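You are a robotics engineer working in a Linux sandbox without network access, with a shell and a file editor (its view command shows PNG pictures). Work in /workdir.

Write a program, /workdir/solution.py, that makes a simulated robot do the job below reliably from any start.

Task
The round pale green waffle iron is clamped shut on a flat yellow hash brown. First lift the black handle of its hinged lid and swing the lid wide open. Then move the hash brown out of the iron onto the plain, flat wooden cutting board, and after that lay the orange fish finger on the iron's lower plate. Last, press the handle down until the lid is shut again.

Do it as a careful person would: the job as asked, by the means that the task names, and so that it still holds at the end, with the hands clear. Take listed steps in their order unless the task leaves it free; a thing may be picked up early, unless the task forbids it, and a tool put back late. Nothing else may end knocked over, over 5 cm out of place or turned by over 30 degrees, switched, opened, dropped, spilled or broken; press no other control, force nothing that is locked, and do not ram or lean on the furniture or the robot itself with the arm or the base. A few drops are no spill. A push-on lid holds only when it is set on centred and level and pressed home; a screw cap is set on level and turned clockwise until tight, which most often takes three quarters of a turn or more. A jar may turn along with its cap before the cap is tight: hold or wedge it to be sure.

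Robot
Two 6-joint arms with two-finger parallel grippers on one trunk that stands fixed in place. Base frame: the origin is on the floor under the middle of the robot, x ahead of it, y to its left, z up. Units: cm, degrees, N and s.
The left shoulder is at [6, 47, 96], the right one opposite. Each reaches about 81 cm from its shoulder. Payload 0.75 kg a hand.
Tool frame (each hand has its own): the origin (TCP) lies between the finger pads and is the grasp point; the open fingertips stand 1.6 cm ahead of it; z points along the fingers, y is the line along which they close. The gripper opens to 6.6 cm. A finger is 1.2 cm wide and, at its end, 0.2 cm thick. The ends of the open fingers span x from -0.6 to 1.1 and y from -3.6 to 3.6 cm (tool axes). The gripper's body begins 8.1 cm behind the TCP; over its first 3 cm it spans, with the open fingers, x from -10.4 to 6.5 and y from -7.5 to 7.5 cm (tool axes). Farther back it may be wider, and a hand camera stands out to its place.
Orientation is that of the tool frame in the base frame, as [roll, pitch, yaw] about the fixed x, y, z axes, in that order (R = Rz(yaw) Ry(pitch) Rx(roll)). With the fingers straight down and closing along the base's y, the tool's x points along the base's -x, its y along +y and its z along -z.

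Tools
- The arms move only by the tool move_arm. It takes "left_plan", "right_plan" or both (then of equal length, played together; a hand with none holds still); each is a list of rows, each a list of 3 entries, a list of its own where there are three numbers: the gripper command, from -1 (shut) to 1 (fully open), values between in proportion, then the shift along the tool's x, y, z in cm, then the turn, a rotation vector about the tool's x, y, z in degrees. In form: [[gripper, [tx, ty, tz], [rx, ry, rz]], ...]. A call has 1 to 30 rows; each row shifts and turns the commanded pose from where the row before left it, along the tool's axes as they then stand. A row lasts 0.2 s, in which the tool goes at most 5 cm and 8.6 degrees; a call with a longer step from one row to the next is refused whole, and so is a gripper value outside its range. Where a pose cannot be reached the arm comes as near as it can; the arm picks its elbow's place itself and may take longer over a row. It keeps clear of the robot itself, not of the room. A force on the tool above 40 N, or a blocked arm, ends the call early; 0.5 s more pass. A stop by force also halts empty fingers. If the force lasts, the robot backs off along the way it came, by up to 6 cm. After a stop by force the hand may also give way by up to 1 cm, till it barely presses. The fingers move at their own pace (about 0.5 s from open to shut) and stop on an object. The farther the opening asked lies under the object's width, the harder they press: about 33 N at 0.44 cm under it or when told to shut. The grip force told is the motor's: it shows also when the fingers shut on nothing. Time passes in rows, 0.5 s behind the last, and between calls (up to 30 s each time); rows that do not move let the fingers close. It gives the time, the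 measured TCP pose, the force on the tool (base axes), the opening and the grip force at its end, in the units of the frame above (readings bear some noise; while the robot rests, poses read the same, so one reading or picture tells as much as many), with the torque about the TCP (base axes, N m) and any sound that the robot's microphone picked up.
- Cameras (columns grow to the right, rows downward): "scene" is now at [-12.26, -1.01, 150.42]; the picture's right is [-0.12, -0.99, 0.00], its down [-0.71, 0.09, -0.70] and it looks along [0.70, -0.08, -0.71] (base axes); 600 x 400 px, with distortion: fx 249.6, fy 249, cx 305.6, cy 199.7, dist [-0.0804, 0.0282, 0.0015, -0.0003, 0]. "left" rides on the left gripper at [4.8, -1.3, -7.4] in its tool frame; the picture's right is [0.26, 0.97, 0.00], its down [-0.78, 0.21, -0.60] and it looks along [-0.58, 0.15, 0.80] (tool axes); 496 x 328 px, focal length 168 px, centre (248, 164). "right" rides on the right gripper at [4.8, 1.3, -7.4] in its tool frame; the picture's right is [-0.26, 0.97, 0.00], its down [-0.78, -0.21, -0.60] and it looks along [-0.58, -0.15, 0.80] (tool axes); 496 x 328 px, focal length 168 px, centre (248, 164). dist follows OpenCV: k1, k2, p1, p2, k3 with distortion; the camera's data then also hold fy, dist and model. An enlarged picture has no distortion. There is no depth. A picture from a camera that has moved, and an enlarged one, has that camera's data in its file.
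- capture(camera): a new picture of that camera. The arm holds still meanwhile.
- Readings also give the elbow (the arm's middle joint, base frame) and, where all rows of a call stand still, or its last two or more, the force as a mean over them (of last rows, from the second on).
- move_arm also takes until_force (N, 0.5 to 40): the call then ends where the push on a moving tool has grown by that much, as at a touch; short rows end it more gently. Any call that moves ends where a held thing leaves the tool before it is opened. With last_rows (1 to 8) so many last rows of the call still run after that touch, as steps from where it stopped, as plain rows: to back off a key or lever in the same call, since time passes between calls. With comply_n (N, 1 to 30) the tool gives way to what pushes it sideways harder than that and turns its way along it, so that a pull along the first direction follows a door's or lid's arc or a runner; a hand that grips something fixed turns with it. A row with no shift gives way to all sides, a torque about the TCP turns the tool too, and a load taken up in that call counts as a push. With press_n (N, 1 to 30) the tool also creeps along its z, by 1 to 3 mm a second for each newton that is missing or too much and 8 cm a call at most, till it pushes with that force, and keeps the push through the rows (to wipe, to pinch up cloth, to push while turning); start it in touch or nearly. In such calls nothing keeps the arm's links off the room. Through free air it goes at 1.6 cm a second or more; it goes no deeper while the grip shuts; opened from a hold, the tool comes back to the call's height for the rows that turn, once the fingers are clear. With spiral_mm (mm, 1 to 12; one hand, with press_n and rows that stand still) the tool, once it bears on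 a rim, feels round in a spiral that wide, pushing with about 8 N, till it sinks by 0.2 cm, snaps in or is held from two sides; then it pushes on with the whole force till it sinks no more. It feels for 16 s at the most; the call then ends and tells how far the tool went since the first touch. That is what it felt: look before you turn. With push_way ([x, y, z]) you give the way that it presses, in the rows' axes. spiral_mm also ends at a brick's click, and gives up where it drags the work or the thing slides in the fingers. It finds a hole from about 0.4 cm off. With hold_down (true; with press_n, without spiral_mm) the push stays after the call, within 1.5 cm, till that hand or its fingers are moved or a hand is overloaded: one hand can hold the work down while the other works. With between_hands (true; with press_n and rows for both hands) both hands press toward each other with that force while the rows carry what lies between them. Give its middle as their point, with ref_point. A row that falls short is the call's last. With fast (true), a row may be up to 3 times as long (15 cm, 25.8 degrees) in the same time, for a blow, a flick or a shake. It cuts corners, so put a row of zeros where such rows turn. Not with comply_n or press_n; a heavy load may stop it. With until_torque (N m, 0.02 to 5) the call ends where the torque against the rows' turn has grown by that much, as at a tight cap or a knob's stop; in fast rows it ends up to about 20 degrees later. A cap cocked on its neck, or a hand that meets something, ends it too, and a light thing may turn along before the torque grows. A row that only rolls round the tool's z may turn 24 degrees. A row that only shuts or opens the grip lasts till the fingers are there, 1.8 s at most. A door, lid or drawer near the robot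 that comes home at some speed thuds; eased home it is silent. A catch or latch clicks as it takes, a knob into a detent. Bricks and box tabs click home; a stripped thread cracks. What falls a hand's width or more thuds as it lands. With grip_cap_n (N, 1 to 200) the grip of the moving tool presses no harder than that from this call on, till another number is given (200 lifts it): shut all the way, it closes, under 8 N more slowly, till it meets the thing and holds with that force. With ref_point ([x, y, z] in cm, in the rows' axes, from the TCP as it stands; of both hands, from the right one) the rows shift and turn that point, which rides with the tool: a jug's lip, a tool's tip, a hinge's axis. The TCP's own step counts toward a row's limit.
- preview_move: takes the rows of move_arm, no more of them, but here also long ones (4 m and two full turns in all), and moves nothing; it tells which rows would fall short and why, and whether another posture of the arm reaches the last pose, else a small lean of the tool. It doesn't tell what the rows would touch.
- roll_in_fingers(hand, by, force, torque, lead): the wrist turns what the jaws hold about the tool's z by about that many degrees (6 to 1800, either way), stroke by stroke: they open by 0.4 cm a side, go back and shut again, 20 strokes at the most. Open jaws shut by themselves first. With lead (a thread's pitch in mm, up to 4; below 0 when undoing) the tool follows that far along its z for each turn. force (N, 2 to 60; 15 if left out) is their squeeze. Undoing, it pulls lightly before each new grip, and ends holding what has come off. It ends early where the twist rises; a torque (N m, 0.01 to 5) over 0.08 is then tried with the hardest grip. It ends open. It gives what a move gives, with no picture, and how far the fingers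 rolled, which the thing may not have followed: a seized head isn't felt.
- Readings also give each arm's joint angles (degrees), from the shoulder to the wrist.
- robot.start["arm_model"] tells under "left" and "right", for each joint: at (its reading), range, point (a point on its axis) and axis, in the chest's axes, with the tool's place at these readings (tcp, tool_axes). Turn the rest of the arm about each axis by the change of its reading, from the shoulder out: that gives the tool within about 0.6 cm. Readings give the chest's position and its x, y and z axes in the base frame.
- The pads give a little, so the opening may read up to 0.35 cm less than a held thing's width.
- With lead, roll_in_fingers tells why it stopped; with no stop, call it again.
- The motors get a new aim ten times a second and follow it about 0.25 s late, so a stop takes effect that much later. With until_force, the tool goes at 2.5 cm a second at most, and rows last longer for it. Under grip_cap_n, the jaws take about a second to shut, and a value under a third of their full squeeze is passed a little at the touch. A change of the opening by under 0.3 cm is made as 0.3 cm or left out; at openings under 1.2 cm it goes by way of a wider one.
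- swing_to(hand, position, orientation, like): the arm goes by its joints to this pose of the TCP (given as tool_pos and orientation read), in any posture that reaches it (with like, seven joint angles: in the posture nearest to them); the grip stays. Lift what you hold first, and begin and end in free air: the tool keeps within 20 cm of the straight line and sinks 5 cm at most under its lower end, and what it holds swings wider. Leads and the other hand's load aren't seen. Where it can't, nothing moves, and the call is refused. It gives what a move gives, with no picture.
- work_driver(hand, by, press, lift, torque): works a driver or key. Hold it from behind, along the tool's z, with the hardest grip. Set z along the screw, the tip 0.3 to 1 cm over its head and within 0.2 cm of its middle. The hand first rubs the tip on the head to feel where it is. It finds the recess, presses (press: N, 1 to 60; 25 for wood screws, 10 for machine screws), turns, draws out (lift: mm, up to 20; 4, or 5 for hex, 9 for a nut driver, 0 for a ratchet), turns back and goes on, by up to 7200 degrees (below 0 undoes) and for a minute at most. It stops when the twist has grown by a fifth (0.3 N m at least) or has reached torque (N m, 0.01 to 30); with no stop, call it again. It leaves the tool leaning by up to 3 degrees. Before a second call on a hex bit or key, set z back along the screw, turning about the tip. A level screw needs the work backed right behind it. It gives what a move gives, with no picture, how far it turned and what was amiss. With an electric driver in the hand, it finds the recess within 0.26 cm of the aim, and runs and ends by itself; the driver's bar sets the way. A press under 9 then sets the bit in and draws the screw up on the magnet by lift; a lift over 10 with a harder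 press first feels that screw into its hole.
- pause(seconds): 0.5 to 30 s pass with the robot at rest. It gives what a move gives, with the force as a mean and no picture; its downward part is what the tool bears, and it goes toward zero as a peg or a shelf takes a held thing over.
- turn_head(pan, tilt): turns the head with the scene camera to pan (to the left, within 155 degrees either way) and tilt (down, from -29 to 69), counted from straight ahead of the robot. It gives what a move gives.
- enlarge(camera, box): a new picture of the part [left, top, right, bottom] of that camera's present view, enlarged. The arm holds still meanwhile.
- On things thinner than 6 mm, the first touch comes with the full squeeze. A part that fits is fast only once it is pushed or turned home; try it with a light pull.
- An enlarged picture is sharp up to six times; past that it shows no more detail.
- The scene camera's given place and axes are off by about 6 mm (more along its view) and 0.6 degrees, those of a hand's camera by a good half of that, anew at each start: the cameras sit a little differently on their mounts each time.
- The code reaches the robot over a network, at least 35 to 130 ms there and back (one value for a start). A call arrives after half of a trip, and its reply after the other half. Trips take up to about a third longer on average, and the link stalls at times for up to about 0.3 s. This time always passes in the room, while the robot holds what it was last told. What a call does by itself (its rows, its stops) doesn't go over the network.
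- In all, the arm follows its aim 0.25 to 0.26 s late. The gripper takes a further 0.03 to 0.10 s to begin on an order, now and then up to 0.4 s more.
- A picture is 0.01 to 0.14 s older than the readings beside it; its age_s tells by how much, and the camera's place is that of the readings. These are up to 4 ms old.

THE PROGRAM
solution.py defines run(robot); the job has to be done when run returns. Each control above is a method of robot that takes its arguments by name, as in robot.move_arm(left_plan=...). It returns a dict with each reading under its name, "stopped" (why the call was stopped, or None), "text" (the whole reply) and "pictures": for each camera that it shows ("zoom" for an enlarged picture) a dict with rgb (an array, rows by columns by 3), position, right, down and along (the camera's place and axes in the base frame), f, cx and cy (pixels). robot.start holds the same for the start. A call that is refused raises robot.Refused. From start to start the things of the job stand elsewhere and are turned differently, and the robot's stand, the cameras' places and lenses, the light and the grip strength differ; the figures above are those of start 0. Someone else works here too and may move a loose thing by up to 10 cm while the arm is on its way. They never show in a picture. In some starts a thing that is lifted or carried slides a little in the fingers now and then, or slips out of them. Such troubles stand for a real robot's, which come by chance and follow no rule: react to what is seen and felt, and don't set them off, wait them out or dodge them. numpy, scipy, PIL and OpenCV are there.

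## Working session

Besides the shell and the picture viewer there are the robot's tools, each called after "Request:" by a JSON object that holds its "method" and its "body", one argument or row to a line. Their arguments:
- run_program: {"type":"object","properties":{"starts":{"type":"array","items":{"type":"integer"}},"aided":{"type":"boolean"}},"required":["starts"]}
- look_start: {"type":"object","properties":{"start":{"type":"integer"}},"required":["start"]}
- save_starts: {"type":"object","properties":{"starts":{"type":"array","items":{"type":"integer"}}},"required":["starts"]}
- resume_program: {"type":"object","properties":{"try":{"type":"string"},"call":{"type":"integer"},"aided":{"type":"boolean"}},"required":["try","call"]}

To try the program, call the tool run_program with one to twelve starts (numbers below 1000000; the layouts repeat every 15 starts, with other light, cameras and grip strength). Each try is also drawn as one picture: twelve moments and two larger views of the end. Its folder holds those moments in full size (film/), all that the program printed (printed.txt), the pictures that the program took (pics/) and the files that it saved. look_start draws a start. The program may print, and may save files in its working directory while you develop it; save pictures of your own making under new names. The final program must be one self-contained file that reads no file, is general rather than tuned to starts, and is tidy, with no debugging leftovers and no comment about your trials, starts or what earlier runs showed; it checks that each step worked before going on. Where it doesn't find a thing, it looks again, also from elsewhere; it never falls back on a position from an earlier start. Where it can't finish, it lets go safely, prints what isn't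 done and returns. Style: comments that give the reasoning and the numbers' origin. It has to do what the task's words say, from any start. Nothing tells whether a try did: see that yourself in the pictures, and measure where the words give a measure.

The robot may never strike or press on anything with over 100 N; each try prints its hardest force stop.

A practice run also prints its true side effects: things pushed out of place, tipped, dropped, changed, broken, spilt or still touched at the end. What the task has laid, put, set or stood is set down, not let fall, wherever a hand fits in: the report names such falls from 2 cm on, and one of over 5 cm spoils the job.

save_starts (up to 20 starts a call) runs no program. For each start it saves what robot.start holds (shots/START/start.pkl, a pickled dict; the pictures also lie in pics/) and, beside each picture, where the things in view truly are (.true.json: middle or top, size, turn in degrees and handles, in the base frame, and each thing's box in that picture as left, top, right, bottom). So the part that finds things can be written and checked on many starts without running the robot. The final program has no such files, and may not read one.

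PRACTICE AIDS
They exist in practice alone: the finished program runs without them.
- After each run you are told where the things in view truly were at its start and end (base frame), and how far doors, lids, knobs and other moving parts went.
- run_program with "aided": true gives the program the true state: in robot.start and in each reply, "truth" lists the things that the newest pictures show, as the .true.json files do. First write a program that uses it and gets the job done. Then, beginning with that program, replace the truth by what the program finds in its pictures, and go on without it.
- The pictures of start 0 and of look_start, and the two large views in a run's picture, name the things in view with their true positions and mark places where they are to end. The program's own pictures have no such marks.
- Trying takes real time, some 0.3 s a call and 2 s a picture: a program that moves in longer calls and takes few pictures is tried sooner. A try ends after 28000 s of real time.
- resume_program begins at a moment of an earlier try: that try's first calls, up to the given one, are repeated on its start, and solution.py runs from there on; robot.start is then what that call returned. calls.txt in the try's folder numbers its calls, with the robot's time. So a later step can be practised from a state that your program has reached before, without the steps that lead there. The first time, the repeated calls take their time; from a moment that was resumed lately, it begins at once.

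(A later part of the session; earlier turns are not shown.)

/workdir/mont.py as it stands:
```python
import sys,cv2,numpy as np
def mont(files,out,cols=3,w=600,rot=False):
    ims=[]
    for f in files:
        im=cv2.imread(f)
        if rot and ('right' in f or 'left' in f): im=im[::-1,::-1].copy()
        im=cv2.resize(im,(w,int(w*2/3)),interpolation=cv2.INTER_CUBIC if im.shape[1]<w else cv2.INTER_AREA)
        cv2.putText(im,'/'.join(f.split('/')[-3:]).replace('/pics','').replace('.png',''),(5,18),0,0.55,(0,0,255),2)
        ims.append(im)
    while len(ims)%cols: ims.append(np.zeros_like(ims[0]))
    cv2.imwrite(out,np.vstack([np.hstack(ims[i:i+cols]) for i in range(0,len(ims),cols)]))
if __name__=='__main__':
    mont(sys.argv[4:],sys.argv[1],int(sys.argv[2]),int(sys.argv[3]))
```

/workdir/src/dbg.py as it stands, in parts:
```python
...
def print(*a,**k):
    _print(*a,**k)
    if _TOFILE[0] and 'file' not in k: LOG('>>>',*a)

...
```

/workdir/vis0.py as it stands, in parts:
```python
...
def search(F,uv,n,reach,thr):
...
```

```bash
cd /workdir; ls runs/ | tail -12; ls runs/019_start47 | head -80; cat lg.sh; cat runs/019_start47/printed.txt; grep -n -E "dbg|>>>|plan" runs/019_start47/log.txt | cut -c1-200
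```

```text
018_start36
018_start37
018_start38
018_start39
018_start42
019_start45
019_start46
019_start47
019_start48
019_start49
019_start50
019_start51
calls.txt
dbg01.jpg
dbg02.jpg
dbg03.jpg
dbg04.jpg
dbg05.jpg
dbg06.jpg
dbg07.jpg
dbg08.jpg
dbg09.jpg
dbg10.jpg
dbg11.jpg
dbg12.jpg
dbg13.jpg
dbg14.jpg
dbg15.jpg
dbg16.jpg
dbg17.jpg
dbg18.jpg
dbg19.jpg
dbg20.jpg
dbg21.jpg
dbg22.jpg
dbg23.jpg
dbg24.jpg
dbg25.jpg
dbg26.jpg
dbg27.jpg
dbg28.jpg
dbg29.jpg
dbg30.jpg
dbg31.jpg
dbg32.jpg
dbg33.jpg
dbg34.jpg
dbg35.jpg
dbg36.jpg
dbg37.jpg
dbg38.jpg
dbg39.jpg
dbg40.jpg
dbg41.jpg
dbg42.jpg
dbg43.jpg
dbg44.jpg
dbg45.jpg
dbg46.jpg
dbg47.jpg
dbg48.jpg
dbg49.jpg
dbg50.jpg
dbg51.jpg
dbg52.jpg
dbg53.jpg
film
film.png
fit01.pkl
fit02.pkl
fit03.pkl
fit04.pkl
fit05.pkl
fit06.pkl
fit07.pkl
fit08.pkl
fit09.pkl
fit10.pkl
fit11.pkl
fit12.pkl
fit13.pkl
fit14.pkl
fit15.pkl
fit16.pkl
fit17.pkl
fit18.pkl
fit19.pkl
fit20.pkl
fit21.pkl
fit22.pkl
fit23.pkl
fit24.pkl
#!/bin/sh
# lg.sh run_dir from_pattern to_pattern keep(h f iron lid)
K="$4"; F=""
for k in h f iron; do case " $K " in *" $k "*) ;; *) F="$F s/ $k \[[^]]*\] [-0-9.]* t[0-9]*//;";; esac; done
case " $K " in *" lid "*) ;; *) F="$F /dbg/!s/ lid [-0-9.]*//;";; esac
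sed -n "/$2/,/${3:-ZZZZ}/p" runs/$1/log.txt | sed -e 's/  */ /g' -e 's/\[ /[/g' -e 's/ \]/]/g' -e 's/(the readings are.*//' -e "$F" | cut -c1-230
DROP at [ 45.84   2.66 101.  ]
Trying again: injected drop
Trying again: the fingers did not close on the hash brown
DROP at [ 34.97  -1.43 101.71]
Trying again: injected drop
Done.
1:  dbg01 iron [47.5   1.75 90.79] -0.5 lid 0.0 a0.97 n1
4:  dbg02 sight left [-0.11 -0.54 -0.34 -0.04  0.3  -2.57] 0.97
6:  dbg03 sight left [ 0.05 -0.21  0.44 -0.19 -0.14 -0.01] 0.95
11:  dbg04 sight right [ 0.13 -0.56  0.06  0.86 -0.32 -0.96] 0.93
13:  dbg05 sight right [ 0.29  0.07  0.05 -0.52  0.09  0.07] 0.91
36:  dbg06 iron [47.65  1.75 90.72] -0.7 lid 96.2 a0.97 n1
37:  dbg07 iron [47.66  1.74 90.72] -0.7 lid 96.2 a0.98 n1
38:  dbg08 cutting board [44.45 22.78 90.89] -0.5 a1.00
39:  dbg09 hash brown [47.86  1.73 95.52] -0.8 a0.91
40:  plan hash brown left score 0.73 heading -33 -> -32 lean 30 pad [-0.7  -0.56  0.95] width 5.59
43:  dbg10 sight left [ 0.71  1.04 -0.44  2.45  0.19  3.33] 0.89
44:  dbg11 hash brown [47.86  1.78 95.53] -0.3 a1.00
46:  dbg12 sight left [-0.   -0.1  -0.13  0.06  0.13 -0.57] 0.86
47:  dbg13 hash brown [47.87  1.78 95.54] -0.8 a1.00
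54:>>> DROP at [ 45.84   2.66 101.  ]
56:>>> Trying again: injected drop
59:  dbg14 iron [47.66  1.73 90.71] -0.7 lid 96.3 a0.98 n1
60:  dbg15 cutting board [44.45 22.78 90.89] -0.5 a1.00
61:  dbg16 hash brown [46.84  2.97 95.53] -1.1 a0.93
62:  plan hash brown left score 0.67 heading -33 -> -32 lean 25 pad [-0.7  -0.56  0.95] width 5.59
65:  dbg17 sight left [ 0.03  0.15  0.12 -0.01  0.09  0.41] 0.90
66:  dbg18 hash brown [46.85  3.01 95.53] 0.1 a0.95
68:  dbg19 sight left [-0.05 -0.11 -0.02  0.08 -0.01 -0.39] 0.86
69:  dbg20 hash brown [46.87  2.94 95.54] -0.9 a0.93
74:>>> Trying again: the fingers did not close on the hash brown
77:  dbg21 iron [47.67  1.73 90.71] -0.7 lid 96.4 a0.98 n1
78:  dbg22 cutting board [44.46 22.78 90.89] -0.5 a1.00
79:  dbg23 hash brown [48.07  0.28 95.54] -0.6 a0.92
80:  plan hash brown left score 0.22 heading -33 -> -32 lean 30 pad [-0.7  -0.56  0.95] width 5.59
83:  dbg24 sight left [ 0.12  0.1  -0.05 -0.25 -0.16  0.21] 0.89
84:  dbg25 hash brown [48.12  0.35 95.55] -0.2 a1.00
86:  dbg26 sight left [-0.1  -0.06 -0.1  -0.22 -0.09 -0.4 ] 0.85
87:  dbg27 hash brown [48.07  0.36 95.55] -0.7 a1.00
94:  dbg28 sight left [-0.08 -0.13 -0.01  0.11  0.74 -0.43] 1.00
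102:  dbg29 iron [47.67  1.73 90.7 ] -0.6 lid 96.4 a0.98 n1
103:  dbg30 cutting board [44.47 22.8  90.89] -0.5 a1.00
104:  dbg31 hash brown [44.45 22.53 91.95] -1.0 a0.85
105:  dbg32 iron [47.66  1.73 90.71] -0.6 lid 96.4 a0.98 n1
106:  dbg33 fish finger [32.12 -7.47 90.73] 92.7 a1.00
107:  plan fish finger left score 1.24 heading -87 -> -47 lean 30 pad [0.   0.   0.95] width 2.60
110:  dbg34 sight left [ 0.1   0.4  -0.18 -0.12 -1.03 -0.41] 0.96
111:  dbg35 fish finger [32.24 -7.57 90.47] 92.7 a1.00
113:  dbg36 sight left [-0.17 -0.11 -0.01  0.19  0.12 -0.44] 0.92
114:  dbg37 fish finger [32.21 -7.49 90.46] 92.4 a1.00
124:>>> DROP at [ 34.97  -1.43 101.71]
126:>>> Trying again: injected drop
129:  dbg38 iron [47.66  1.73 90.71] -0.6 lid 96.4 a0.97 n1
130:  dbg39 fish finger [35.01 -1.59 90.74] 105.8 a1.00
131:  plan fish finger left score 1.00 heading -74 -> -47 lean 30 pad [1.2  0.   0.95] width 2.60
134:  dbg40 sight left [ 0.2  -0.14 -0.06  0.09  0.01  1.12] 0.97
135:  dbg41 fish finger [35.31 -1.83 90.29] 106.1 a1.00
137:  dbg42 sight left [-0.15 -0.13 -0.12 -0.33 -0.26 -0.12] 0.97
138:  dbg43 fish finger [35.28 -1.77 90.4 ] 106.5 a1.00
147:  dbg44 sight left [0.04 0.03 0.37 0.47 0.62 0.26] 0.93
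155:  dbg45 iron [47.65  1.73 90.72] -0.6 lid 96.4 a0.98 n1
156:  dbg46 fish finger [47.54  1.51 95.52] 132.0 a0.94
157:  dbg47 iron [47.66  1.73 90.71] -0.6 lid 96.4 a0.98 n1
160:  dbg48 sight left [-1.06  1.45  0.9  -5.18 -2.04 -0.79] 0.65
162:  dbg49 sight left [-0.07 -2.46 -0.26  2.34 -1.11 -2.33] 0.79
170:  dbg50 iron [47.92  1.89 90.65] -7.7 lid -25.2 a0.84 n1
171:  dbg51 iron [47.84  1.89 90.74] -7.7 lid -58.2 a0.91 n1
172:  dbg52 cutting board [44.63 23.84 90.92] -5.2 a1.00
173:  dbg53 hash brown [44.56 23.43 91.98] -4.6 a0.86
174:>>> Done.
```

```bash
cd /workdir; sed -n '147,175p' runs/019_start47/log.txt | cut -c1-300; python3 mont.py tmp/m.jpg 3 600 runs/019_start47/dbg{47,48,49,50,51,53}.jpg
```

```text
  dbg44 sight left [0.04 0.03 0.37 0.47 0.62 0.26] 0.93
214.3 l p[ 46.32   2.78 100.32] c-r[-0.23 -1.14  2.15] F20 w2.46/5.2 q 67 1 54 lid 96.8 iron [47.1, 2.0, 94.6] -90.0 t0 h [43.9, 22.8, 93.0] -91.0 t0 f [46.6, 2.0, 99.4] 133.0 t1 
215.1 l p[46.34  3.29 99.88] c-r[-0.38 -0.55  4.18] F25 w2.46/4.8 q 68 1 53 lid 96.8 iron [47.1, 2.0, 94.6] -90.0 t0 h [43.9, 22.8, 93.0] -91.0 t0 f [46.6, 2.6, 99.0] 132.0 t0 
215.8 l p[ 46.34   3.43 100.36] c-r[-0.28 -0.51  4.17] F22 w2.46/5.3 q 68 1 53 lid 96.8 iron [47.1, 2.0, 94.6] -90.0 t0 h [43.9, 22.8, 93.0] -91.0 t0 f [46.7, 2.7, 99.4] 133.0 t1 
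217.8 l p[46.78  2.56 97.61] c-r[-0.38 -0.86  1.55] F6 w2.46/5.2 q 70 1 49 lid 96.8 iron [47.1, 2.0, 94.6] -90.0 t0 h [43.9, 22.8, 93.0] -91.0 t0 f [47.1, 1.8, 96.7] 133.0 t1 
219.6 l p[46.77  2.59 97.6 ] c-r[-0.37 -0.89  1.56] F9 w3.76/0.2 q 70 0 49 lid 96.8 iron [47.1, 2.0, 94.6] -90.0 t0 h [43.9, 22.8, 93.0] -91.0 t0 f [47.1, 1.8, 96.6] 133.0 t0 
221.6 l p[ 44.07   5.27 104.51] c-r[-0.46 -0.51  3.77] F21 w3.76/0.0 q 72 0 56 lid 96.8 iron [47.1, 2.0, 94.6] -90.0 t0 h [43.9, 22.8, 93.0] -91.0 t0 f [47.1, 1.8, 96.6] 133.0 t0 
225.0 l p[ 29.68  47.94 115.61] c-r[-0.43 -0.89  3.33] F8 w3.76/0.1 q 92 3 109 lid 96.8 h [43.9, 22.8, 93.0] -91.0 t0 f [47.1, 1.8, 96.6] 133.0 t0 
  dbg45 iron [47.65  1.73 90.72] -0.6 lid 96.4 a0.98 n1
  dbg46 fish finger [47.54  1.51 95.52] 132.0 a0.94
  dbg47 iron [47.66  1.73 90.71] -0.6 lid 96.4 a0.98 n1
227.7 l p[ 29.61  48.1  115.76] c-r[-0.36 -1.05  3.18] F8 w3.16/0.1 q 92 3 110 lid 96.8 h [43.9, 22.8, 93.0] -91.0 t0 f [47.1, 1.8, 96.6] 133.0 t0 
233.1 l p[ 48.92   8.61 121.86] c-r[ 0.15 -1.26  2.21] F15 w3.16/0.1 q 90 111 40 lid 96.8 iron [47.1, 2.0, 94.6] -90.0 t0 h [43.9, 22.8, 93.0] -91.0 t0 f [47.1, 1.8, 96.6] 133.0 t0 
  dbg48 sight left [-1.06  1.45  0.9  -5.18 -2.04 -0.79] 0.65
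234.8 l p[ 56.37   6.29 116.71] c-r[-0.05 -1.43  1.2 ] F18 w3.16/0.1 q 74 104 21 lid 98.7 iron [47.2, 2.0, 94.6] -91.0 t0 h [43.9, 22.8, 93.0] -91.0 t0 f [47.1, 1.8, 96.6] 132.0 t0 
  dbg49 sight left [-0.07 -2.46 -0.26  2.34 -1.11 -2.33] 0.79
236.2 l p[ 55.58   5.91 116.5 ] c-r[-0.17 -0.71  1.31] F19 w3.17/0.1 q 79 104 22 lid 98.8 iron [46.8, 2.4, 94.6] -82.0 t0 h [43.9, 22.8, 93.0] -91.0 t0 f [46.8, 2.2, 96.6] 141.0 t0 
237.1 l p[ 55.61   5.98 116.43] c-r[ 0.83 -1.16 -2.83] F18 w3.14/0.1 q 80 104 23 lid 98.8 iron [46.8, 2.4, 94.6] -82.0 t0 h [43.9, 22.8, 93.0] -91.0 t0 f [46.8, 2.2, 96.6] 141.0 t0 
238.1 l p[ 55.68   6.02 116.42] c-r[ 1.04 -1.2  -4.35] F23 w3.14/0.1 q 79 104 23 lid 98.9 iron [46.8, 2.4, 94.6] -82.0 t0 h [43.9, 22.8, 93.0] -91.0 t0 f [46.8, 2.2, 96.6] 141.0 t0 
239.9 l p[ 59.95   4.79 115.46] c-r[-0.79 -3.46 -4.31] F28 w3.25/2.1 q 68 97 19 lid 100.0 iron [47.5, 2.4, 95.6] -84.0 t9 h [43.9, 22.8, 93.0] -91.0 t0 f [47.8, 2.1, 97.6] 139.0 t9 
251.5 l p[36.42  1.56 94.48] c-r[-0.65 -0.44 -0.36] F27 w3.17/0.0 q 110 102 32 lid 64.1 iron [47.3, 2.1, 94.6] -97.0 t0 h [43.9, 22.8, 93.0] -91.0 t0 f [49.4, 1.6, 96.6] 118.0 t0 
253.4 l p[33.54  6.91 93.42] c-r[-0.05  0.23  1.42] F17 w2.99/0.0 q 118 84 36 lid 64.1 iron [47.3, 2.1, 94.6] -97.0 t0 h [44.0, 23.7, 93.0] -94.0 t0 f [49.4, 1.6, 96.6] 118.0 t0 
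257.0 l p[ 32.3   51.65 113.37] c-r[ 0.04 -0.76  2.72] F14 w3.17/0.1 q 92 -15 104 lid 64.1 h [44.0, 23.7, 93.0] -94.0 t0 f [49.4, 1.6, 96.6] 118.0 t0 
  dbg50 iron [47.92  1.89 90.65] -7.7 lid -25.2 a0.84 n1
  dbg51 iron [47.84  1.89 90.74] -7.7 lid -58.2 a0.91 n1
  dbg52 cutting board [44.63 23.84 90.92] -5.2 a1.00
  dbg53 hash brown [44.56 23.43 91.98] -4.6 a0.86
>>> Done.
```

View /workdir/tmp/m.jpg

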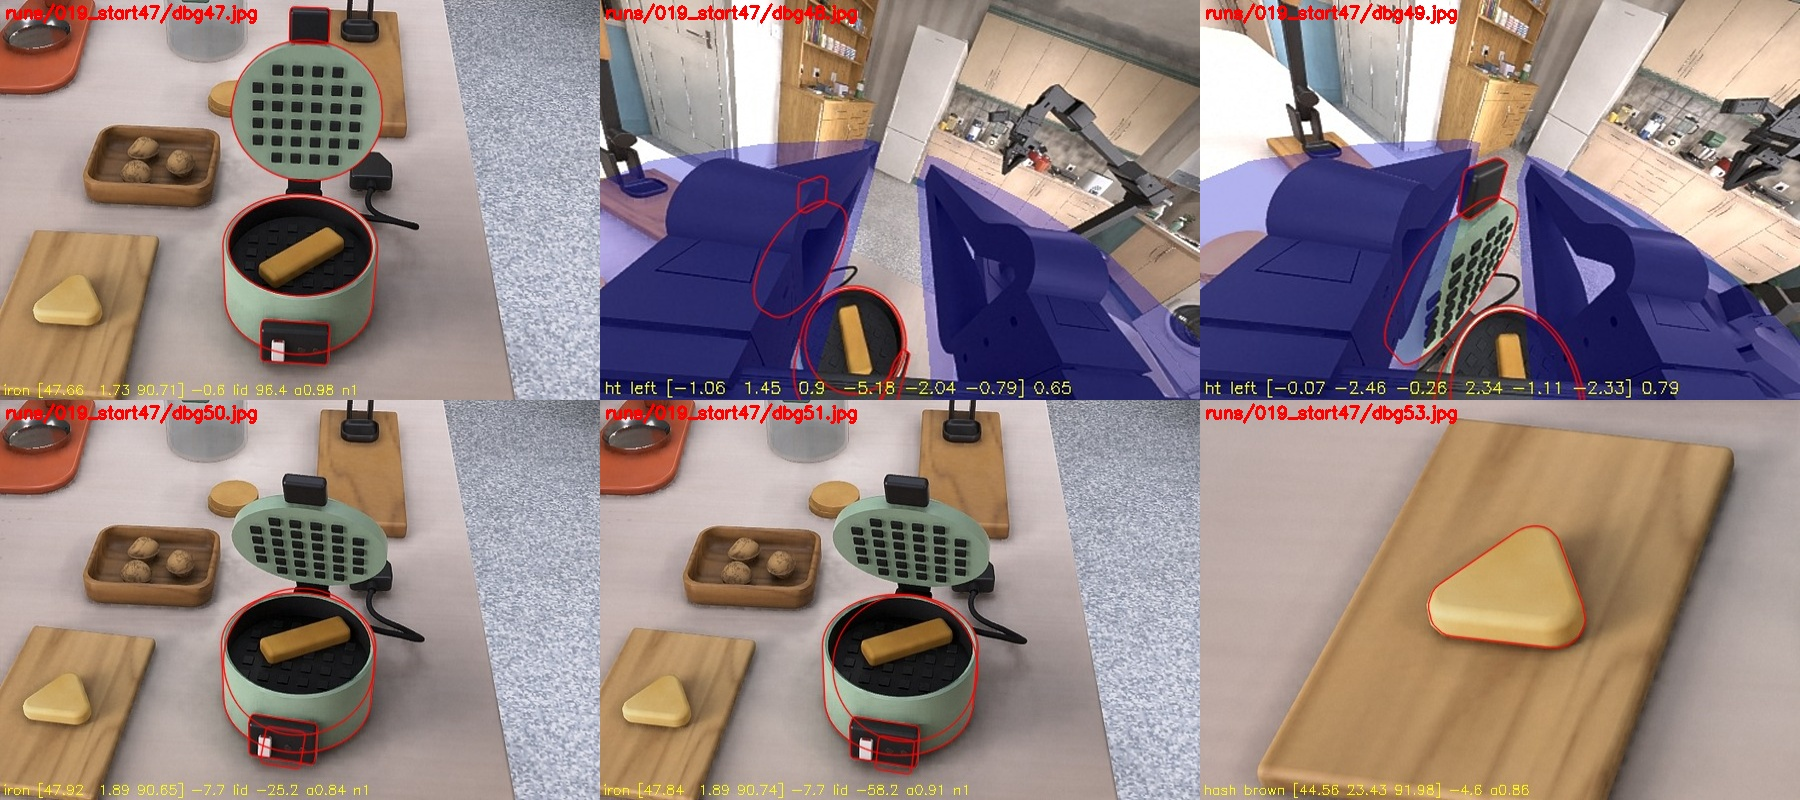

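```bash
cd /workdir; for s in 45 48; do echo == $s; sed -n '/DROP/,$p' runs/019_start$s/log.txt | sed -e 's/  */ /g' -e 's/ iron \[[^]]*\] [-0-9.]* t[0-9]*//' -e 's/ f \[[^]]*\] [-0-9.]* t[0-9]*//' | cut -c1-170 | head -42; done
```

```text
== 45
>>> DROP at [ 41.19 14.98 103.88]
91.5 l p[ 41.19 14.99 103.91] c-r[-0.22 0.32 1.36] F9 w6.6/0.1 q 96 -10 51 lid 96.9 h [41.6, 13.1, 91.8] -78.0 t0 
>>> Trying again: injected drop
93.6 l p[ 37.91 16.86 110.83] c-r[-0.18 0.2 1.53] F8 w6.6/0.0 q 92 -10 63 lid 96.9 h [41.6, 13.1, 91.8] -78.0 t0 
96.4 l p[ 30.02 47.01 116.35] c-r[-0.05 0.09 -0.25] F9 w6.6/0.0 q 92 0 108 lid 96.9 h [41.6, 13.1, 91.8] -78.0 t0 
 dbg14 iron [47.79 1.99 91.17] -0.0 lid 96.8 a0.95 n1
 dbg15 cutting board [44.47 23.02 91.37] 0.1 a1.00
 dbg16 hash brown [42.18 13.11 91.21] 12.0 a0.81
 plan hash brown left score 1.25 heading -78 -> -32 lean 25 pad [0. 0. 0.95] width 5.40
102.2 l p[ 30. 47.15 116.38] c-r[-0.03 -0.05 -0.28] F6 w6.6/0.1 q 92 0 108 lid 96.9 h [41.6, 13.1, 91.8] -78.0 t0 
105.6 l p[ 37.75 20.17 104.85] c-r[ 0.3 -0.31 0.04] F12 w6.6/0.0 q 98 17 67 lid 96.9 h [41.6, 13.1, 91.8] -78.0 t0 
 dbg17 sight left [ 0.02 0.07 -0.1 -1.18 -0.11 -0.76] 0.94
 dbg18 hash brown [42.28 13.1 91.06] 11.7 a1.00
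107.2 l p[40.24 16.81 98.82] c-r[ 0.39 -0.38 0.12] F13 w6.6/0.1 q 98 18 57 lid 96.9 h [41.6, 13.1, 91.8] -78.0 t0 
 dbg19 sight left [-0.13 -0.23 -0.11 -0.18 -0.21 0.91] 0.95
 dbg20 hash brown [42.16 12.96 90.98] 11.9 a1.00
108.9 l p[42.35 13.62 95.21] c-r[ 0.08 -0.13 0.22] F13 w6.6/0.0 q 92 17 54 lid 96.9 h [36.4, 11.0, 91.8] -78.0 t0 
109.7 l p[41.94 13.68 94.91] c-r[-0.31 0.1 1.63] F18 w6.6/0.1 q 93 18 54 lid 96.9 h [36.4, 11.0, 91.8] -78.0 t0 
110.5 l p[41.82 13.77 95.39] c-r[-0.2 0.02 1.63] F14 w6.6/0.0 q 94 18 54 lid 96.9 h [36.4, 11.0, 91.8] -78.0 t0 
111.4 l p[41.97 13.7 95.72] c-r[ 0.05 -0.09 0.33] F13 w6.6/0.1 q 93 18 54 lid 96.9 h [36.4, 11.0, 91.8] -78.0 t0 
113.2 l p[42.2 13.25 93.81] c-r[-0.3 -0.04 -1.12] F16 w6.6/0.0 q 95 20 50 lid 96.9 h [36.5, 10.8, 91.7] -78.0 t1 
118.4 l p[42.06 13.41 92.55] c-r[-0.16 -0.2 0.14] F4 w0.0/26.0 q 95 19 49 lid 96.9 h [38.2, 12.2, 92.9] -25.0 t90 
120.1 l p[42. 13.35 92.53] c-r[-0.1 -0.14 0.16] F5 w6.56/0.0 q 95 19 49 lid 96.9 h [36.6, 11.4, 93.1] -47.0 t79 
>>> Trying again: the fingers did not close on the hash brown
122.1 l p[41.54 16.41 99.52] c-r[-0.04 0.06 1.69] F8 w6.58/0.1 q 93 18 60 lid 96.9 h [36.8, 11.7, 92.9] -29.0 t90 
125.3 l p[ 30.02 46.92 115.54] c-r[-0.27 0.13 0.73] F8 w6.58/0.1 q 93 -1 108 lid 96.9 h [36.8, 11.7, 92.9] -29.0 t90 
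 dbg21 iron [47.8 1.99 91.16] -0.0 lid 96.8 a0.94 n1
 dbg22 cutting board [44.47 23.02 91.37] 0.1 a1.00
 dbg23 hash brown [38.08 13.51 91.16] 61.3 a0.44
 dbg24 hash brown [82.78 11.46 91.17] -28.3 a0.36
 dbg25 hash brown [ 45.51 -12.73 91.16] -133.5 a0.34
 dbg26 hash brown [81.57 11.38 91.17] -155.9 a0.29
 dbg27 hash brown [38.05 13.69 91.17] 61.2 a0.40
 dbg28 hash brown [ 45.12 -14.09 91.17] 110.4 a0.36
 dbg29 hash brown [37.98 13.33 91.16] 61.5 a0.42
 dbg30 hash brown [ 45.18 -14.5 91.17] 110.6 a0.34
 dbg31 hash brown [38.07 13.5 91.17] 61.3 a0.44
 dbg32 hash brown [82.77 11.53 91.17] -27.6 a0.36
 dbg33 hash brown [ 45.22 -14.16 91.17] 110.9 a0.35
136.3 l p[ 29.93 47.09 115.82] c-r[-0.18 -0.04 0.45] F3 w6.58/0.1 q 92 -1 108 lid 96.9 h [36.8, 11.7, 92.9] -29.0 t90 
139.4 l p[ 33.71 20.03 111.54] c-r[ 0.17 -0.25 0.04] F13 w6.58/0.0 q 84 -10 87 lid 96.9 h [36.8, 11.7, 92.9] -29.0 t90 
 dbg34 sight left [-0.39 -0.33 0.59 2.11 0.19 0.71] 0.88
== 48
>>> DROP at [ 44.12 6.73 102.05]
92.9 l p[ 44.11 6.75 102.06] c-r[-0.08 0.29 1.95] F18 w6.6/0.0 q 71 -14 56 lid 97.2 h [45.7, 5.3, 97.6] -86.0 t33 
>>> Trying again: injected drop
94.9 l p[ 40.96 8.68 108.83] c-r[-0.27 0.25 2.35] F10 w6.6/0.0 q 69 -14 65 lid 97.2 h [45.7, 5.3, 97.6] -86.0 t33 
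98.1 l p[ 30.06 46.95 115.96] c-r[-0.38 0.08 0.43] F5 w6.6/0.1 q 90 3 107 lid 97.2 h [45.7, 5.3, 97.6] -86.0 t33 
 dbg14 iron [47.01 3.32 90.76] 1.2 lid 97.0 a0.97 n1
 dbg15 cutting board [43.42 24.5 90.98] 0.4 a0.96
 dbg16 hash brown [44.89 7.16 95.54] 132.5 a0.53
 dbg17 hash brown [81.67 13.02 90.76] -23.5 a0.33
 dbg18 hash brown [41.78 -7.85 90.76] -140.0 a0.27
 dbg19 hash brown [80.5 13.52 90.76] 92.7 a0.33
 dbg20 hash brown [44.51 6.83 95.54] 132.4 a0.55
 dbg21 hash brown [41.42 -8.12 90.76] -139.9 a0.27
 dbg22 hash brown [45.45 7.38 95.54] 133.1 a0.51
 dbg23 hash brown [92.77 -3.07 90.76] -63.6 a0.28
 dbg24 hash brown [45.92 -1.87 90.76] 0.0 a0.00
 dbg25 hash brown [45.1 6.32 95.55] -105.5 a0.48
 dbg26 hash brown [81.74 13.06 90.76] -21.4 a0.35
 dbg27 hash brown [40.37 -9.32 90.76] 39.9 a0.26
109.1 l p[ 29.93 47.09 116.11] c-r[-0.25 -0.06 0.28] F5 w6.6/0.0 q 90 4 108 lid 97.2 h [45.7, 5.3, 97.6] -86.0 t33 
111.9 l p[ 32.76 21.72 110.64] c-r[ 0.31 -0.44 0.24] F17 w6.6/0.1 q 87 -9 82 lid 97.2 h [45.7, 5.3, 97.6] -86.0 t33 
 dbg28 sight left [-0.65 -0.39 0.19 -1.21 0.71 -0.78] 0.88
 dbg29 hash brown [80.55 13.37 90.76] 0.0 a0.00
 dbg30 hash brown [40.01 -8.61 90.76] 0.0 a0.00
114.2 l p[ 30.56 21.74 118.29] c-r[ 0.08 -0.02 0.19] F21 w6.6/0.1 q 71 -9 97 lid 97.2 h [45.7, 5.3, 97.6] -86.0 t33 
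116.8 l p[ 30.44 46.71 115.85] c-r[-0.04 0.24 -0.24] F10 w6.6/0.0 q 89 2 107 lid 97.2 h [45.7, 5.3, 97.6] -86.0 t33 
118.4 r p[ 30.06 -46.81 116.22] c-r[ 0.11 0.11 -0.32] F7 w6.6/0.0 q 85 4 112 lid 97.2 h [45.7, 5.3, 97.6] -86.0 t33 
121.8 r p[ 33.01 -14.66 110.34] c-r[0.11 0.24 0.15] F15 w6.6/0.0 q 77 -5 87 lid 97.2 h [45.7, 5.3, 97.6] -86.0 t33 
 dbg31 sight right [ 0.74 -0.25 0.22 -0.12 -0.98 -2.77] 0.88
 dbg32 hash brown [65.22 28. 90.76] 0.0 a0.00
 dbg33 hash brown [36.62 19.09 91.95] 90.3 a0.69
 dbg34 hash brown [ 39.85 -10.02 90.76] -83.7 a0.45
124.3 r p[ 31.91 -15.24 118.1 ] c-r[0.03 0.09 0.02] F20 w6.6/0.0 q 61 -6 102 lid 97.2 h [45.7, 5.3, 97.6] -86.0 t33 
127.1 r p[ 30.01 -47.05 115.83] c-r[-0. -0.01 -0.39] F4 w6.6/0.1 q 88 2 112 lid 97.2 h [45.7, 5.3, 97.6] -86.0 t33 
>>> Not done: move the hash brown onto the board; lay the fish finger on the plate; shut the lid; leave the hash brown on the board (the hash brown is not to be seen)
```

```bash
cd /workdir; for s in 50 51; do echo == $s; cat runs/019_start$s/printed.txt; grep -n -B12 -E "did not close|not where it was" runs/019_start$s/log.txt | sed -e 's/  */ /g' -e 's/ iron \[[^]]*\] [-0-9.]* t[0-9]*//' | cut -c1-190 ; done; echo == 47; sed -n 64,75p runs/019_start47/log.txt | sed -e 's/  */ /g' -e 's/ iron \[[^]]*\] [-0-9.]* t[0-9]*//' | cut -c1-190; grep -l "Trying again" runs/*/printed.txt
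```

```text
== 50
DROP at [ 41.36  13.77 103.  ]
Trying again: injected drop
Trying again: the fingers did not close on the hash brown
DROP at [ 41.73   7.95 107.66]
Trying again: injected drop
Done.
82-131.5 l p[ 39.35 20.65 103.87] c-r[ 0.15 -0.41 0.13] F15 w6.56/0.2 q 92 28 75 lid 95.8 h [42.0, 14.3, 92.5] -88.0 t13 f [34.8, -10.6, 91.8] 121.0 t0 
83- dbg28 sight left [-0.57 -0.49 -0.65 -1.13 2.02 -1.12] 1.00
84- dbg29 hash brown [42.06 12.8 90.05] 8.4 a0.80
85-133.0 l p[40.34 16.59 97.92] c-r[-0.28 -0.28 -0.46] F6 w6.56/0.0 q 96 24 59 lid 95.8 h [42.0, 14.3, 92.5] -88.0 t13 f [34.8, -10.6, 91.8] 121.0 t0 
86- dbg30 sight left [ 0.26 -0.04 -0.03 -0.06 -0.72 -1.45] 1.00
87- dbg31 hash brown [42.35 12.9 90.04] 6.5 a0.71
88-134.7 l p[42.22 13.55 94.53] c-r[ 0.03 -0.41 0.04] F14 w6.56/0.0 q 92 26 56 lid 95.8 h [35.4, 8.6, 91.8] -96.0 t0 f [34.8, -10.6, 91.8] 121.0 t0 
89-135.5 l p[42.25 13.71 94.19] c-r[-0.11 0.05 -0.28] F6 w6.56/0.1 q 93 26 56 lid 95.8 h [35.4, 8.6, 91.8] -96.0 t0 f [34.8, -10.6, 91.8] 121.0 t0 
90-136.4 l p[42.32 13.75 94.48] c-r[ 0.06 -0.04 1.61] F7 w6.56/0.2 q 92 26 56 lid 95.8 h [35.4, 8.6, 91.8] -96.0 t0 f [34.8, -10.6, 91.8] 121.0 t0 
91-138.2 l p[42.29 13.19 91.91] c-r[-0.33 -0.24 -0.33] F5 w6.56/0.1 q 94 27 52 lid 95.8 h [35.4, 8.6, 91.8] -96.0 t0 f [34.8, -10.6, 91.8] 121.0 t0 
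92-143.2 l p[42.12 13.16 91.58] c-r[-0.16 -0.21 0. ] F4 w0.0/0.1 q 95 27 52 lid 95.8 h [35.4, 8.6, 91.8] -96.0 t0 f [34.8, -10.6, 91.8] 121.0 t0 
93-144.9 l p[42.11 13.17 91.54] c-r[-0.15 -0.22 0.04] F3 w6.59/0.1 q 95 27 52 lid 95.8 h [35.4, 8.6, 91.8] -96.0 t0 f [34.8, -10.6, 91.8] 121.0 t0 
94:>>> Trying again: the fingers did not close on the hash brown
== 51
DROP at [ 38.87  17.89 104.4 ]
Trying again: injected drop
Trying again: the hash brown is not where it was
DROP at [ 41.51  -5.08 107.75]
Trying again: injected drop
Done.
73- dbg28 sight left [-0.73 -0.54 0.28 0.74 -0.65 0.64] 0.86
74- dbg29 hash brown [39.69 15.48 90.78] 6.9 a1.00
75-110.0 l p[ 30.36 20.02 118.15] c-r[ 0.09 -0.04 0.3 ] F20 w6.6/0.0 q 70 -11 98 lid 97.0 h [39.7, 15.5, 92.7] -78.0 t17 f [43.1, -8.6, 91.8] 178.0 t0 
76-112.5 l p[ 29.96 46.87 116.06] c-r[ 0.17 0.08 -0.43] F8 w6.6/0.1 q 89 1 107 lid 97.0 h [39.7, 15.5, 92.7] -78.0 t17 f [43.1, -8.6, 91.8] 178.0 t0 
77- plan hash brown left score 1.25 heading -83 -> -32 lean 25 pad [0. 0. 0.95] width 5.40
78-116.3 l p[ 29.97 46.99 115.95] c-r[ 0.16 -0.04 -0.32] F6 w6.6/0.0 q 89 1 107 lid 97.0 h [39.7, 15.5, 92.7] -78.0 t17 f [43.1, -8.6, 91.8] 178.0 t0 
79-119.9 l p[ 36.01 22.48 104.37] c-r[ 0.25 -0.32 0.32] F14 w6.6/0.0 q 100 20 69 lid 97.0 h [39.7, 15.5, 92.7] -78.0 t17 f [43.1, -8.6, 91.8] 178.0 t0 
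80- dbg30 sight left [ 0.6 0.11 -0.03 -2.7 0.35 -1.38] 0.93
81- dbg31 hash brown [39.58 14.75 90.74] 15.2 a0.73
82-121.3 l p[37.54 18.38 98.7 ] c-r[-0.07 -0.06 -0.39] F8 w6.6/0.1 q 103 15 55 lid 97.0 h [39.7, 15.5, 92.7] -78.0 t17 f [43.1, -8.6, 91.8] 178.0 t0 
83- dbg32 sight left [ 0.07 0.22 -0.12 0.4 0.06 0.63] 0.87
84- dbg33 hash brown [39.61 15.19 91.01] 15.2 a0.63
85:>>> Trying again: the hash brown is not where it was
== 47
102.0 l p[ 40.03 8.26 109.42] c-r[ 0.04 -0.29 0.44] F18 w6.57/0.1 q 68 -8 73 lid 96.7 h [46.3, 3.3, 96.6] -90.0 t0 f [31.8, -7.3, 91.8] 93.0 t0 
 dbg17 sight left [ 0.03 0.15 0.12 -0.01 0.09 0.41] 0.90
 dbg18 hash brown [46.85 3.01 95.53] 0.1 a0.95
103.5 l p[ 42.99 5.16 103.44] c-r[ 0.1 -0.17 0.41] F19 w6.57/0.0 q 67 -8 65 lid 96.7 h [46.3, 3.1, 96.6] -90.0 t0 f [31.8, -7.3, 91.8] 93.0 t0 
 dbg19 sight left [-0.05 -0.11 -0.02 0.08 -0.01 -0.39] 0.86
 dbg20 hash brown [46.87 2.94 95.54] -0.9 a0.93
105.3 l p[45.45 2.77 99.99] c-r[ 0.14 -0.09 0.39] F23 w6.57/0.0 q 61 -7 63 lid 96.7 h [46.5, 0.3, 96.6] -91.0 t0 f [31.8, -7.3, 91.8] 93.0 t0 
107.1 l p[46.04 2.48 98.7 ] c-r[-0.01 0.24 -1.51] F19 w6.54/0.2 q 63 -8 59 lid 96.7 h [46.9, 0.0, 96.5] -90.0 t1 f [31.8, -7.3, 91.8] 93.0 t0 
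113.1 l p[45.88 2.19 98.74] c-r[ 0.15 0.53 -1.55] F13 w3.45/2.5 q 63 -7 58 lid 96.8 h [47.6, 0.7, 96.5] -91.0 t1 f [31.8, -7.3, 91.8] 93.0 t0 
115.4 l p[45.89 2.09 98.84] c-r[0. 0. 0.] F6 w6.6/0.1 q 63 -7 58 lid 96.8 h [47.6, 0.6, 96.6] -90.0 t0 f [31.8, -7.3, 91.8] 93.0 t0 left hand out of reach, approached as far as the arm can: 
>>> Trying again: the fingers did not close on the hash brown
117.3 l p[ 43.32 4.84 103.69] c-r[-0.39 -0.73 4.39] F8 w6.6/0.2 q 69 -7 61 lid 96.8 h [47.6, 0.6, 96.6] -90.0 t0 f [31.8, -7.3, 91.8] 93.0 t0 
runs/014_start9/printed.txt
runs/015_start12/printed.txt
runs/015_start9/printed.txt
runs/016_start16/printed.txt
runs/016_start20/printed.txt
runs/017_start19/printed.txt
runs/019_start45/printed.txt
runs/019_start46/printed.txt
runs/019_start47/printed.txt
runs/019_start48/printed.txt
runs/019_start49/printed.txt
runs/019_start50/printed.txt
runs/019_start51/printed.txt
```

```bash
cd /workdir; cat > tmp/sights.py <<'E'
import sys,re,glob,numpy as np
for d in sorted(sum([glob.glob(f'runs/{n}_start*') for n in sys.argv[1:]],[])):
    out=[]
    for l in open(d+'/log.txt'):
        m=re.search(r'dbg(\d+) sight (\w)\w+ \[(.*)\] ([\d.]+)',l)
        if m:
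            x=np.array(m[3].split(),float); out.append(f"{m[1]}{m[2]}:{np.linalg.norm(x[:3]):.1f}/{np.linalg.norm(x[3:]):.0f}/{m[4][1:] if m[4][0]=='0' else '1'}")
        elif re.search(r'dbg\d+ iron',l) and out and out[-1]!='|': out.append('|')
    print(d[5:],' '.join(out))
E
python3 tmp/sights.py 017 018 019 | cut -c1-330
```

```text
017_start16 02l:0.6/9/.94 03l:0.3/2/.94 04r:1.5/2/.92 05r:0.2/0/.92 | 10l:1.3/7/.85 12l:0.1/1/.85 14l:0.3/1/1 | 20r:1.3/3/.79 22r:0.5/1/.73 24r:0.8/3/.81 | 28l:2.0/6/.88 29l:0.4/1/.75 |
017_start18 02l:1.8/5/.95 03l:0.6/0/.95 04r:1.9/3/.94 05r:0.2/1/.91 | 10l:1.6/8/.91 12l:0.4/1/.91 14l:0.8/1/1 | 20r:0.9/2/.94 22r:0.3/2/.92 24r:0.8/2/.86 | 28l:1.7/7/.97 29l:0.1/2/.77 |
017_start19 02l:2.7/4/.94 03l:0.4/1/.94 04r:1.8/2/.92 05r:0.2/0/.91 | 10l:1.6/7/.90 12l:0.2/1/.90 | 17l:0.6/5/.83 19l:0.0/0/.83 21l:0.5/4/1 | 27r:1.0/1/.87 29r:0.6/1/.85 31r:0.5/2/.85 | 35l:1.4/6/.94 36l:0.2/1/.72 |
017_start20 02l:1.6/5/.95 03l:0.5/2/.85 04r:0.9/6/.92 05r:0.4/1/.92 | 10l:2.5/5/.91 12l:0.2/1/.88 14l:0.3/2/1 | 20l:0.6/3/.97 22l:0.2/2/.81 24l:0.4/2/.94 | 28l:1.7/6/.87 29l:0.7/1/.70 |
017_start22 02l:1.8/4/.97 03l:0.4/1/.94 04r:1.3/4/.89 05r:0.4/1/.91 | 10l:1.9/5/.92 12l:0.3/0/.91 14l:0.4/1/.99 | 20r:0.3/4/.89 22r:0.6/0/.78 24r:1.1/5/.85 | 28l:2.5/4/.97 29l:0.2/0/.82 |
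017_start23 02l:0.9/6/.95 03l:0.6/1/.92 04r:1.1/3/.93 05r:0.2/1/.91 | 10l:2.2/3/.86 12l:0.2/1/.88 14l:0.5/2/1 | 20r:1.0/2/1 22r:0.8/1/1 24r:1.0/2/.80 | 28l:1.7/2/.87 29l:0.4/1/.69 |
017_start25 02l:1.9/6/.96 03l:0.5/1/.94 04r:1.5/3/.89 05r:0.1/0/.88 | 10l:1.9/2/.90 12l:0.2/1/.93 14l:0.2/1/1 | 20l:0.3/3/.98 22l:0.1/1/.93 24l:0.2/2/.93 | 28l:1.3/1/.97 29l:0.3/0/.83 |
017_start26 02l:1.7/4/.88 03l:0.6/1/.92 04r:0.3/3/.94 05r:0.3/1/.91 | 10l:2.1/7/.91 12l:0.4/0/.93 14l:0.9/1/1 | 20r:0.9/2/.94 22r:0.2/1/.97 24r:1.3/1/.85 | 28l:2.3/6/.91 29l:0.1/1/.77 |
018_start31 02l:0.5/9/.97 03l:0.3/1/.91 04r:1.1/2/.93 05r:0.1/0/.93 | 10l:1.4/6/.84 12l:0.3/1/.82 14l:0.2/1/1 | 21r:0.9/2/.91 23r:0.5/1/.81 25r:0.9/3/.82 | 29l:1.7/6/.94 30l:0.3/1/.74 |
018_start32 02l:1.3/1/.97 03l:0.5/1/.90 04r:1.3/1/.92 05r:0.2/0/.91 | 10l:1.3/5/.91 12l:0.2/1/.90 14l:0.5/2/1 | 20l:0.4/1/.97 22l:0.2/0/.90 24l:0.4/2/.94 | 28l:0.9/5/.92 29l:0.3/1/.83 |
018_start33 02l:1.5/6/.94 03l:0.6/1/.95 04r:0.7/3/.94 05r:0.3/1/.86 | 10l:1.6/8/.89 12l:0.4/1/.84 14l:0.8/1/1 | 20r:1.0/2/.97 22r:0.4/2/.89 24r:0.8/2/.84 | 28l:1.5/9/.95 29l:0.1/1/.87 |
018_start34 02l:1.5/5/.94 03l:0.5/1/.95 04r:0.8/2/.93 05r:0.2/0/.89 | 10l:1.5/8/.90 12l:0.3/1/.91 14l:0.6/1/1 | 20r:0.7/2/.91 22r:0.6/1/.89 24r:0.4/3/.85 | 28l:1.2/8/.80 29l:0.1/1/.73 |
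018_start35 02l:1.1/5/.95 03l:0.8/1/.94 04r:1.2/6/.93 05r:0.6/1/.90 | 10l:2.5/6/.91 12l:0.2/1/.86 14l:0.3/2/1 | 20l:0.6/3/.98 22l:0.2/1/.97 24l:0.4/2/.93 | 28l:1.9/6/.96 29l:0.6/1/.85 |
018_start36 02l:2.5/5/.95 03l:0.5/1/.96 04r:2.2/5/.94 05r:0.3/1/.86 | 10l:1.3/3/.91 12l:0.3/0/.90 14l:0.8/1/1 | 20r:1.4/1/.99 22r:0.7/3/1 24r:0.8/3/.85 | 28l:1.6/6/.95 29l:0.2/1/.84 |
018_start37 02l:1.9/4/.90 03l:0.4/1/.91 04r:0.9/4/.94 05r:0.3/1/.91 | 10l:2.0/6/.90 12l:0.3/1/.88 14l:0.6/1/1 | 20r:0.3/4/.88 22r:0.5/0/.77 24r:0.7/5/.86 | 28l:2.2/3/.95 29l:0.1/0/.81 |
018_start38 02l:1.7/6/.96 03l:0.5/1/.92 04r:0.9/3/.92 05r:0.2/1/.90 | 10l:2.1/3/.90 12l:0.1/1/.89 14l:0.5/2/1 | 20r:1.2/3/.94 22r:0.6/1/.97 24r:0.9/1/.83 | 28l:1.5/2/.86 29l:0.1/2/.78 |
018_start39 02r:1.7/5/.94 03r:0.4/1/.90 04l:1.9/3/.96 05l:0.3/1/.92 | 10l:0.7/2/.96 12l:0.3/1/.86 14l:0.3/1/1 | 20r:1.5/3/.69 22r:0.7/2/.64 24r:1.1/3/.81 | 28r:1.6/5/.93 29r:0.2/1/.79 |
018_start42 02l:1.6/1/.95 03l:0.1/1/.95 04r:1.5/2/.93 05r:0.2/0/.91 | 10l:0.2/2/.85 12l:0.1/0/.89 14l:0.5/1/1 | 20r:1.2/3/.80 22r:2.2/1/.67 24r:2.8/4/.91 | 28l:0.3/2/.88 29l:0.3/1/.77 |
019_start45 02l:0.7/2/.92 03l:0.3/0/.92 04r:0.5/2/.93 05r:0.1/1/.92 | 10l:0.5/2/.91 12l:0.2/0/.91 | 17l:0.1/1/.94 19l:0.3/1/.95 | 34l:0.8/2/.88 37r:0.9/4/.89 39l:1.0/2/.96 | 55l:0.9/2/.83 58r:0.3/1/.77 60l:1.1/2/.88 | 76l:1.2/2/.88 80r:0.2/0/.80 82l:0.8/1/.94 | 98l:0.9/1/.90 101r:0.3/1/.84 103l:0.5/2/.97 | 119l:0.3/2/.90 122r:0.
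019_start46 02l:0.7/9/.96 03l:0.3/2/.88 04r:1.4/2/.94 05r:0.1/1/.91 | 10l:1.4/7/.88 12l:0.2/1/.88 | 17l:0.8/2/.90 19l:0.3/1/.97 21l:0.7/2/1 | 27r:0.8/2/.91 29r:0.5/1/.83 | 33r:0.5/0/.80 35r:0.2/1/.78 37r:0.8/2/.89 | 41l:1.9/6/.84 42l:0.3/0/.77 |
019_start47 02l:0.6/3/.97 03l:0.5/0/.95 04r:0.6/1/.93 05r:0.3/1/.91 | 10l:1.3/4/.89 12l:0.2/1/.86 | 17l:0.2/0/.90 19l:0.1/0/.86 | 24l:0.2/0/.89 26l:0.2/0/.85 28l:0.2/1/1 | 34l:0.4/1/.96 36l:0.2/0/.92 | 40l:0.3/1/.97 42l:0.2/0/.97 44l:0.4/1/.93 | 48l:2.0/6/.65 49l:2.5/3/.79 |
019_start48 02l:1.8/5/.97 03l:0.6/1/.95 04r:1.9/3/.88 05r:0.4/0/.89 | 10l:1.8/8/.92 12l:0.3/1/.89 | 28l:0.8/2/.88 31r:0.8/3/.88
019_start49 02l:1.6/4/.96 03l:0.5/1/.95 04r:1.3/3/.91 05r:0.1/1/.91 | 10l:1.7/6/.90 12l:0.3/1/.88 | 17l:0.3/1/.92 19l:0.1/0/.88 | 24l:0.8/5/.95 26l:0.2/2/.92 28l:0.7/4/1 | 34r:0.9/2/.88 36r:0.5/1/.83 | 40r:0.9/1/.92 42r:0.6/0/.87 44r:0.9/2/.74 | 48l:1.3/6/.97 49l:0.2/1/.81 |
019_start50 02l:2.0/6/.95 03l:0.7/1/.91 04r:1.5/6/.93 05r:0.5/2/.93 | 10l:2.3/6/.92 12l:0.3/1/.88 | 26l:0.4/1/.91 28l:1.0/3/1 30l:0.3/2/1 | 35l:0.7/2/.96 37l:0.2/1/.92 39l:0.3/1/1 | 45l:0.5/4/.98 47l:0.2/1/.99 49l:0.4/2/.95 | 52l:0.7/2/1 54l:0.9/2/.95 56l:1.1/3/.94 | 60l:2.1/6/.98 61l:0.7/2/.88 |
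019_start51 02l:0.7/4/.91 03l:0.5/1/.90 04r:0.7/5/.92 05r:0.3/1/.90 | 10l:1.6/3/.93 12l:0.3/1/.91 | 28l:1.0/1/.86 30l:0.6/3/.93 32l:0.3/1/.87 | 48l:0.7/2/.85 50l:0.3/1/1 52l:0.1/0/.00 54l:0.5/2/1 | 60r:1.3/2/1 62r:0.5/3/1 64r:0.9/2/.89 | 67r:0.6/1/.95 69r:0.3/1/.92 71r:0.6/1/.78 | 75l:1.5/5/.90 76l:0.1/1/.79 |
```

```bash
cd /workdir; python3 mont.py tmp/m.jpg 4 496 runs/018_start31/dbg{29,30}.jpg runs/018_start34/dbg{28,29}.jpg runs/018_start38/dbg{28,29}.jpg runs/018_start39/dbg{28,29}.jpg runs/018_start42/dbg{20,22,24,23}.jpg
```

```text
(no output)
```

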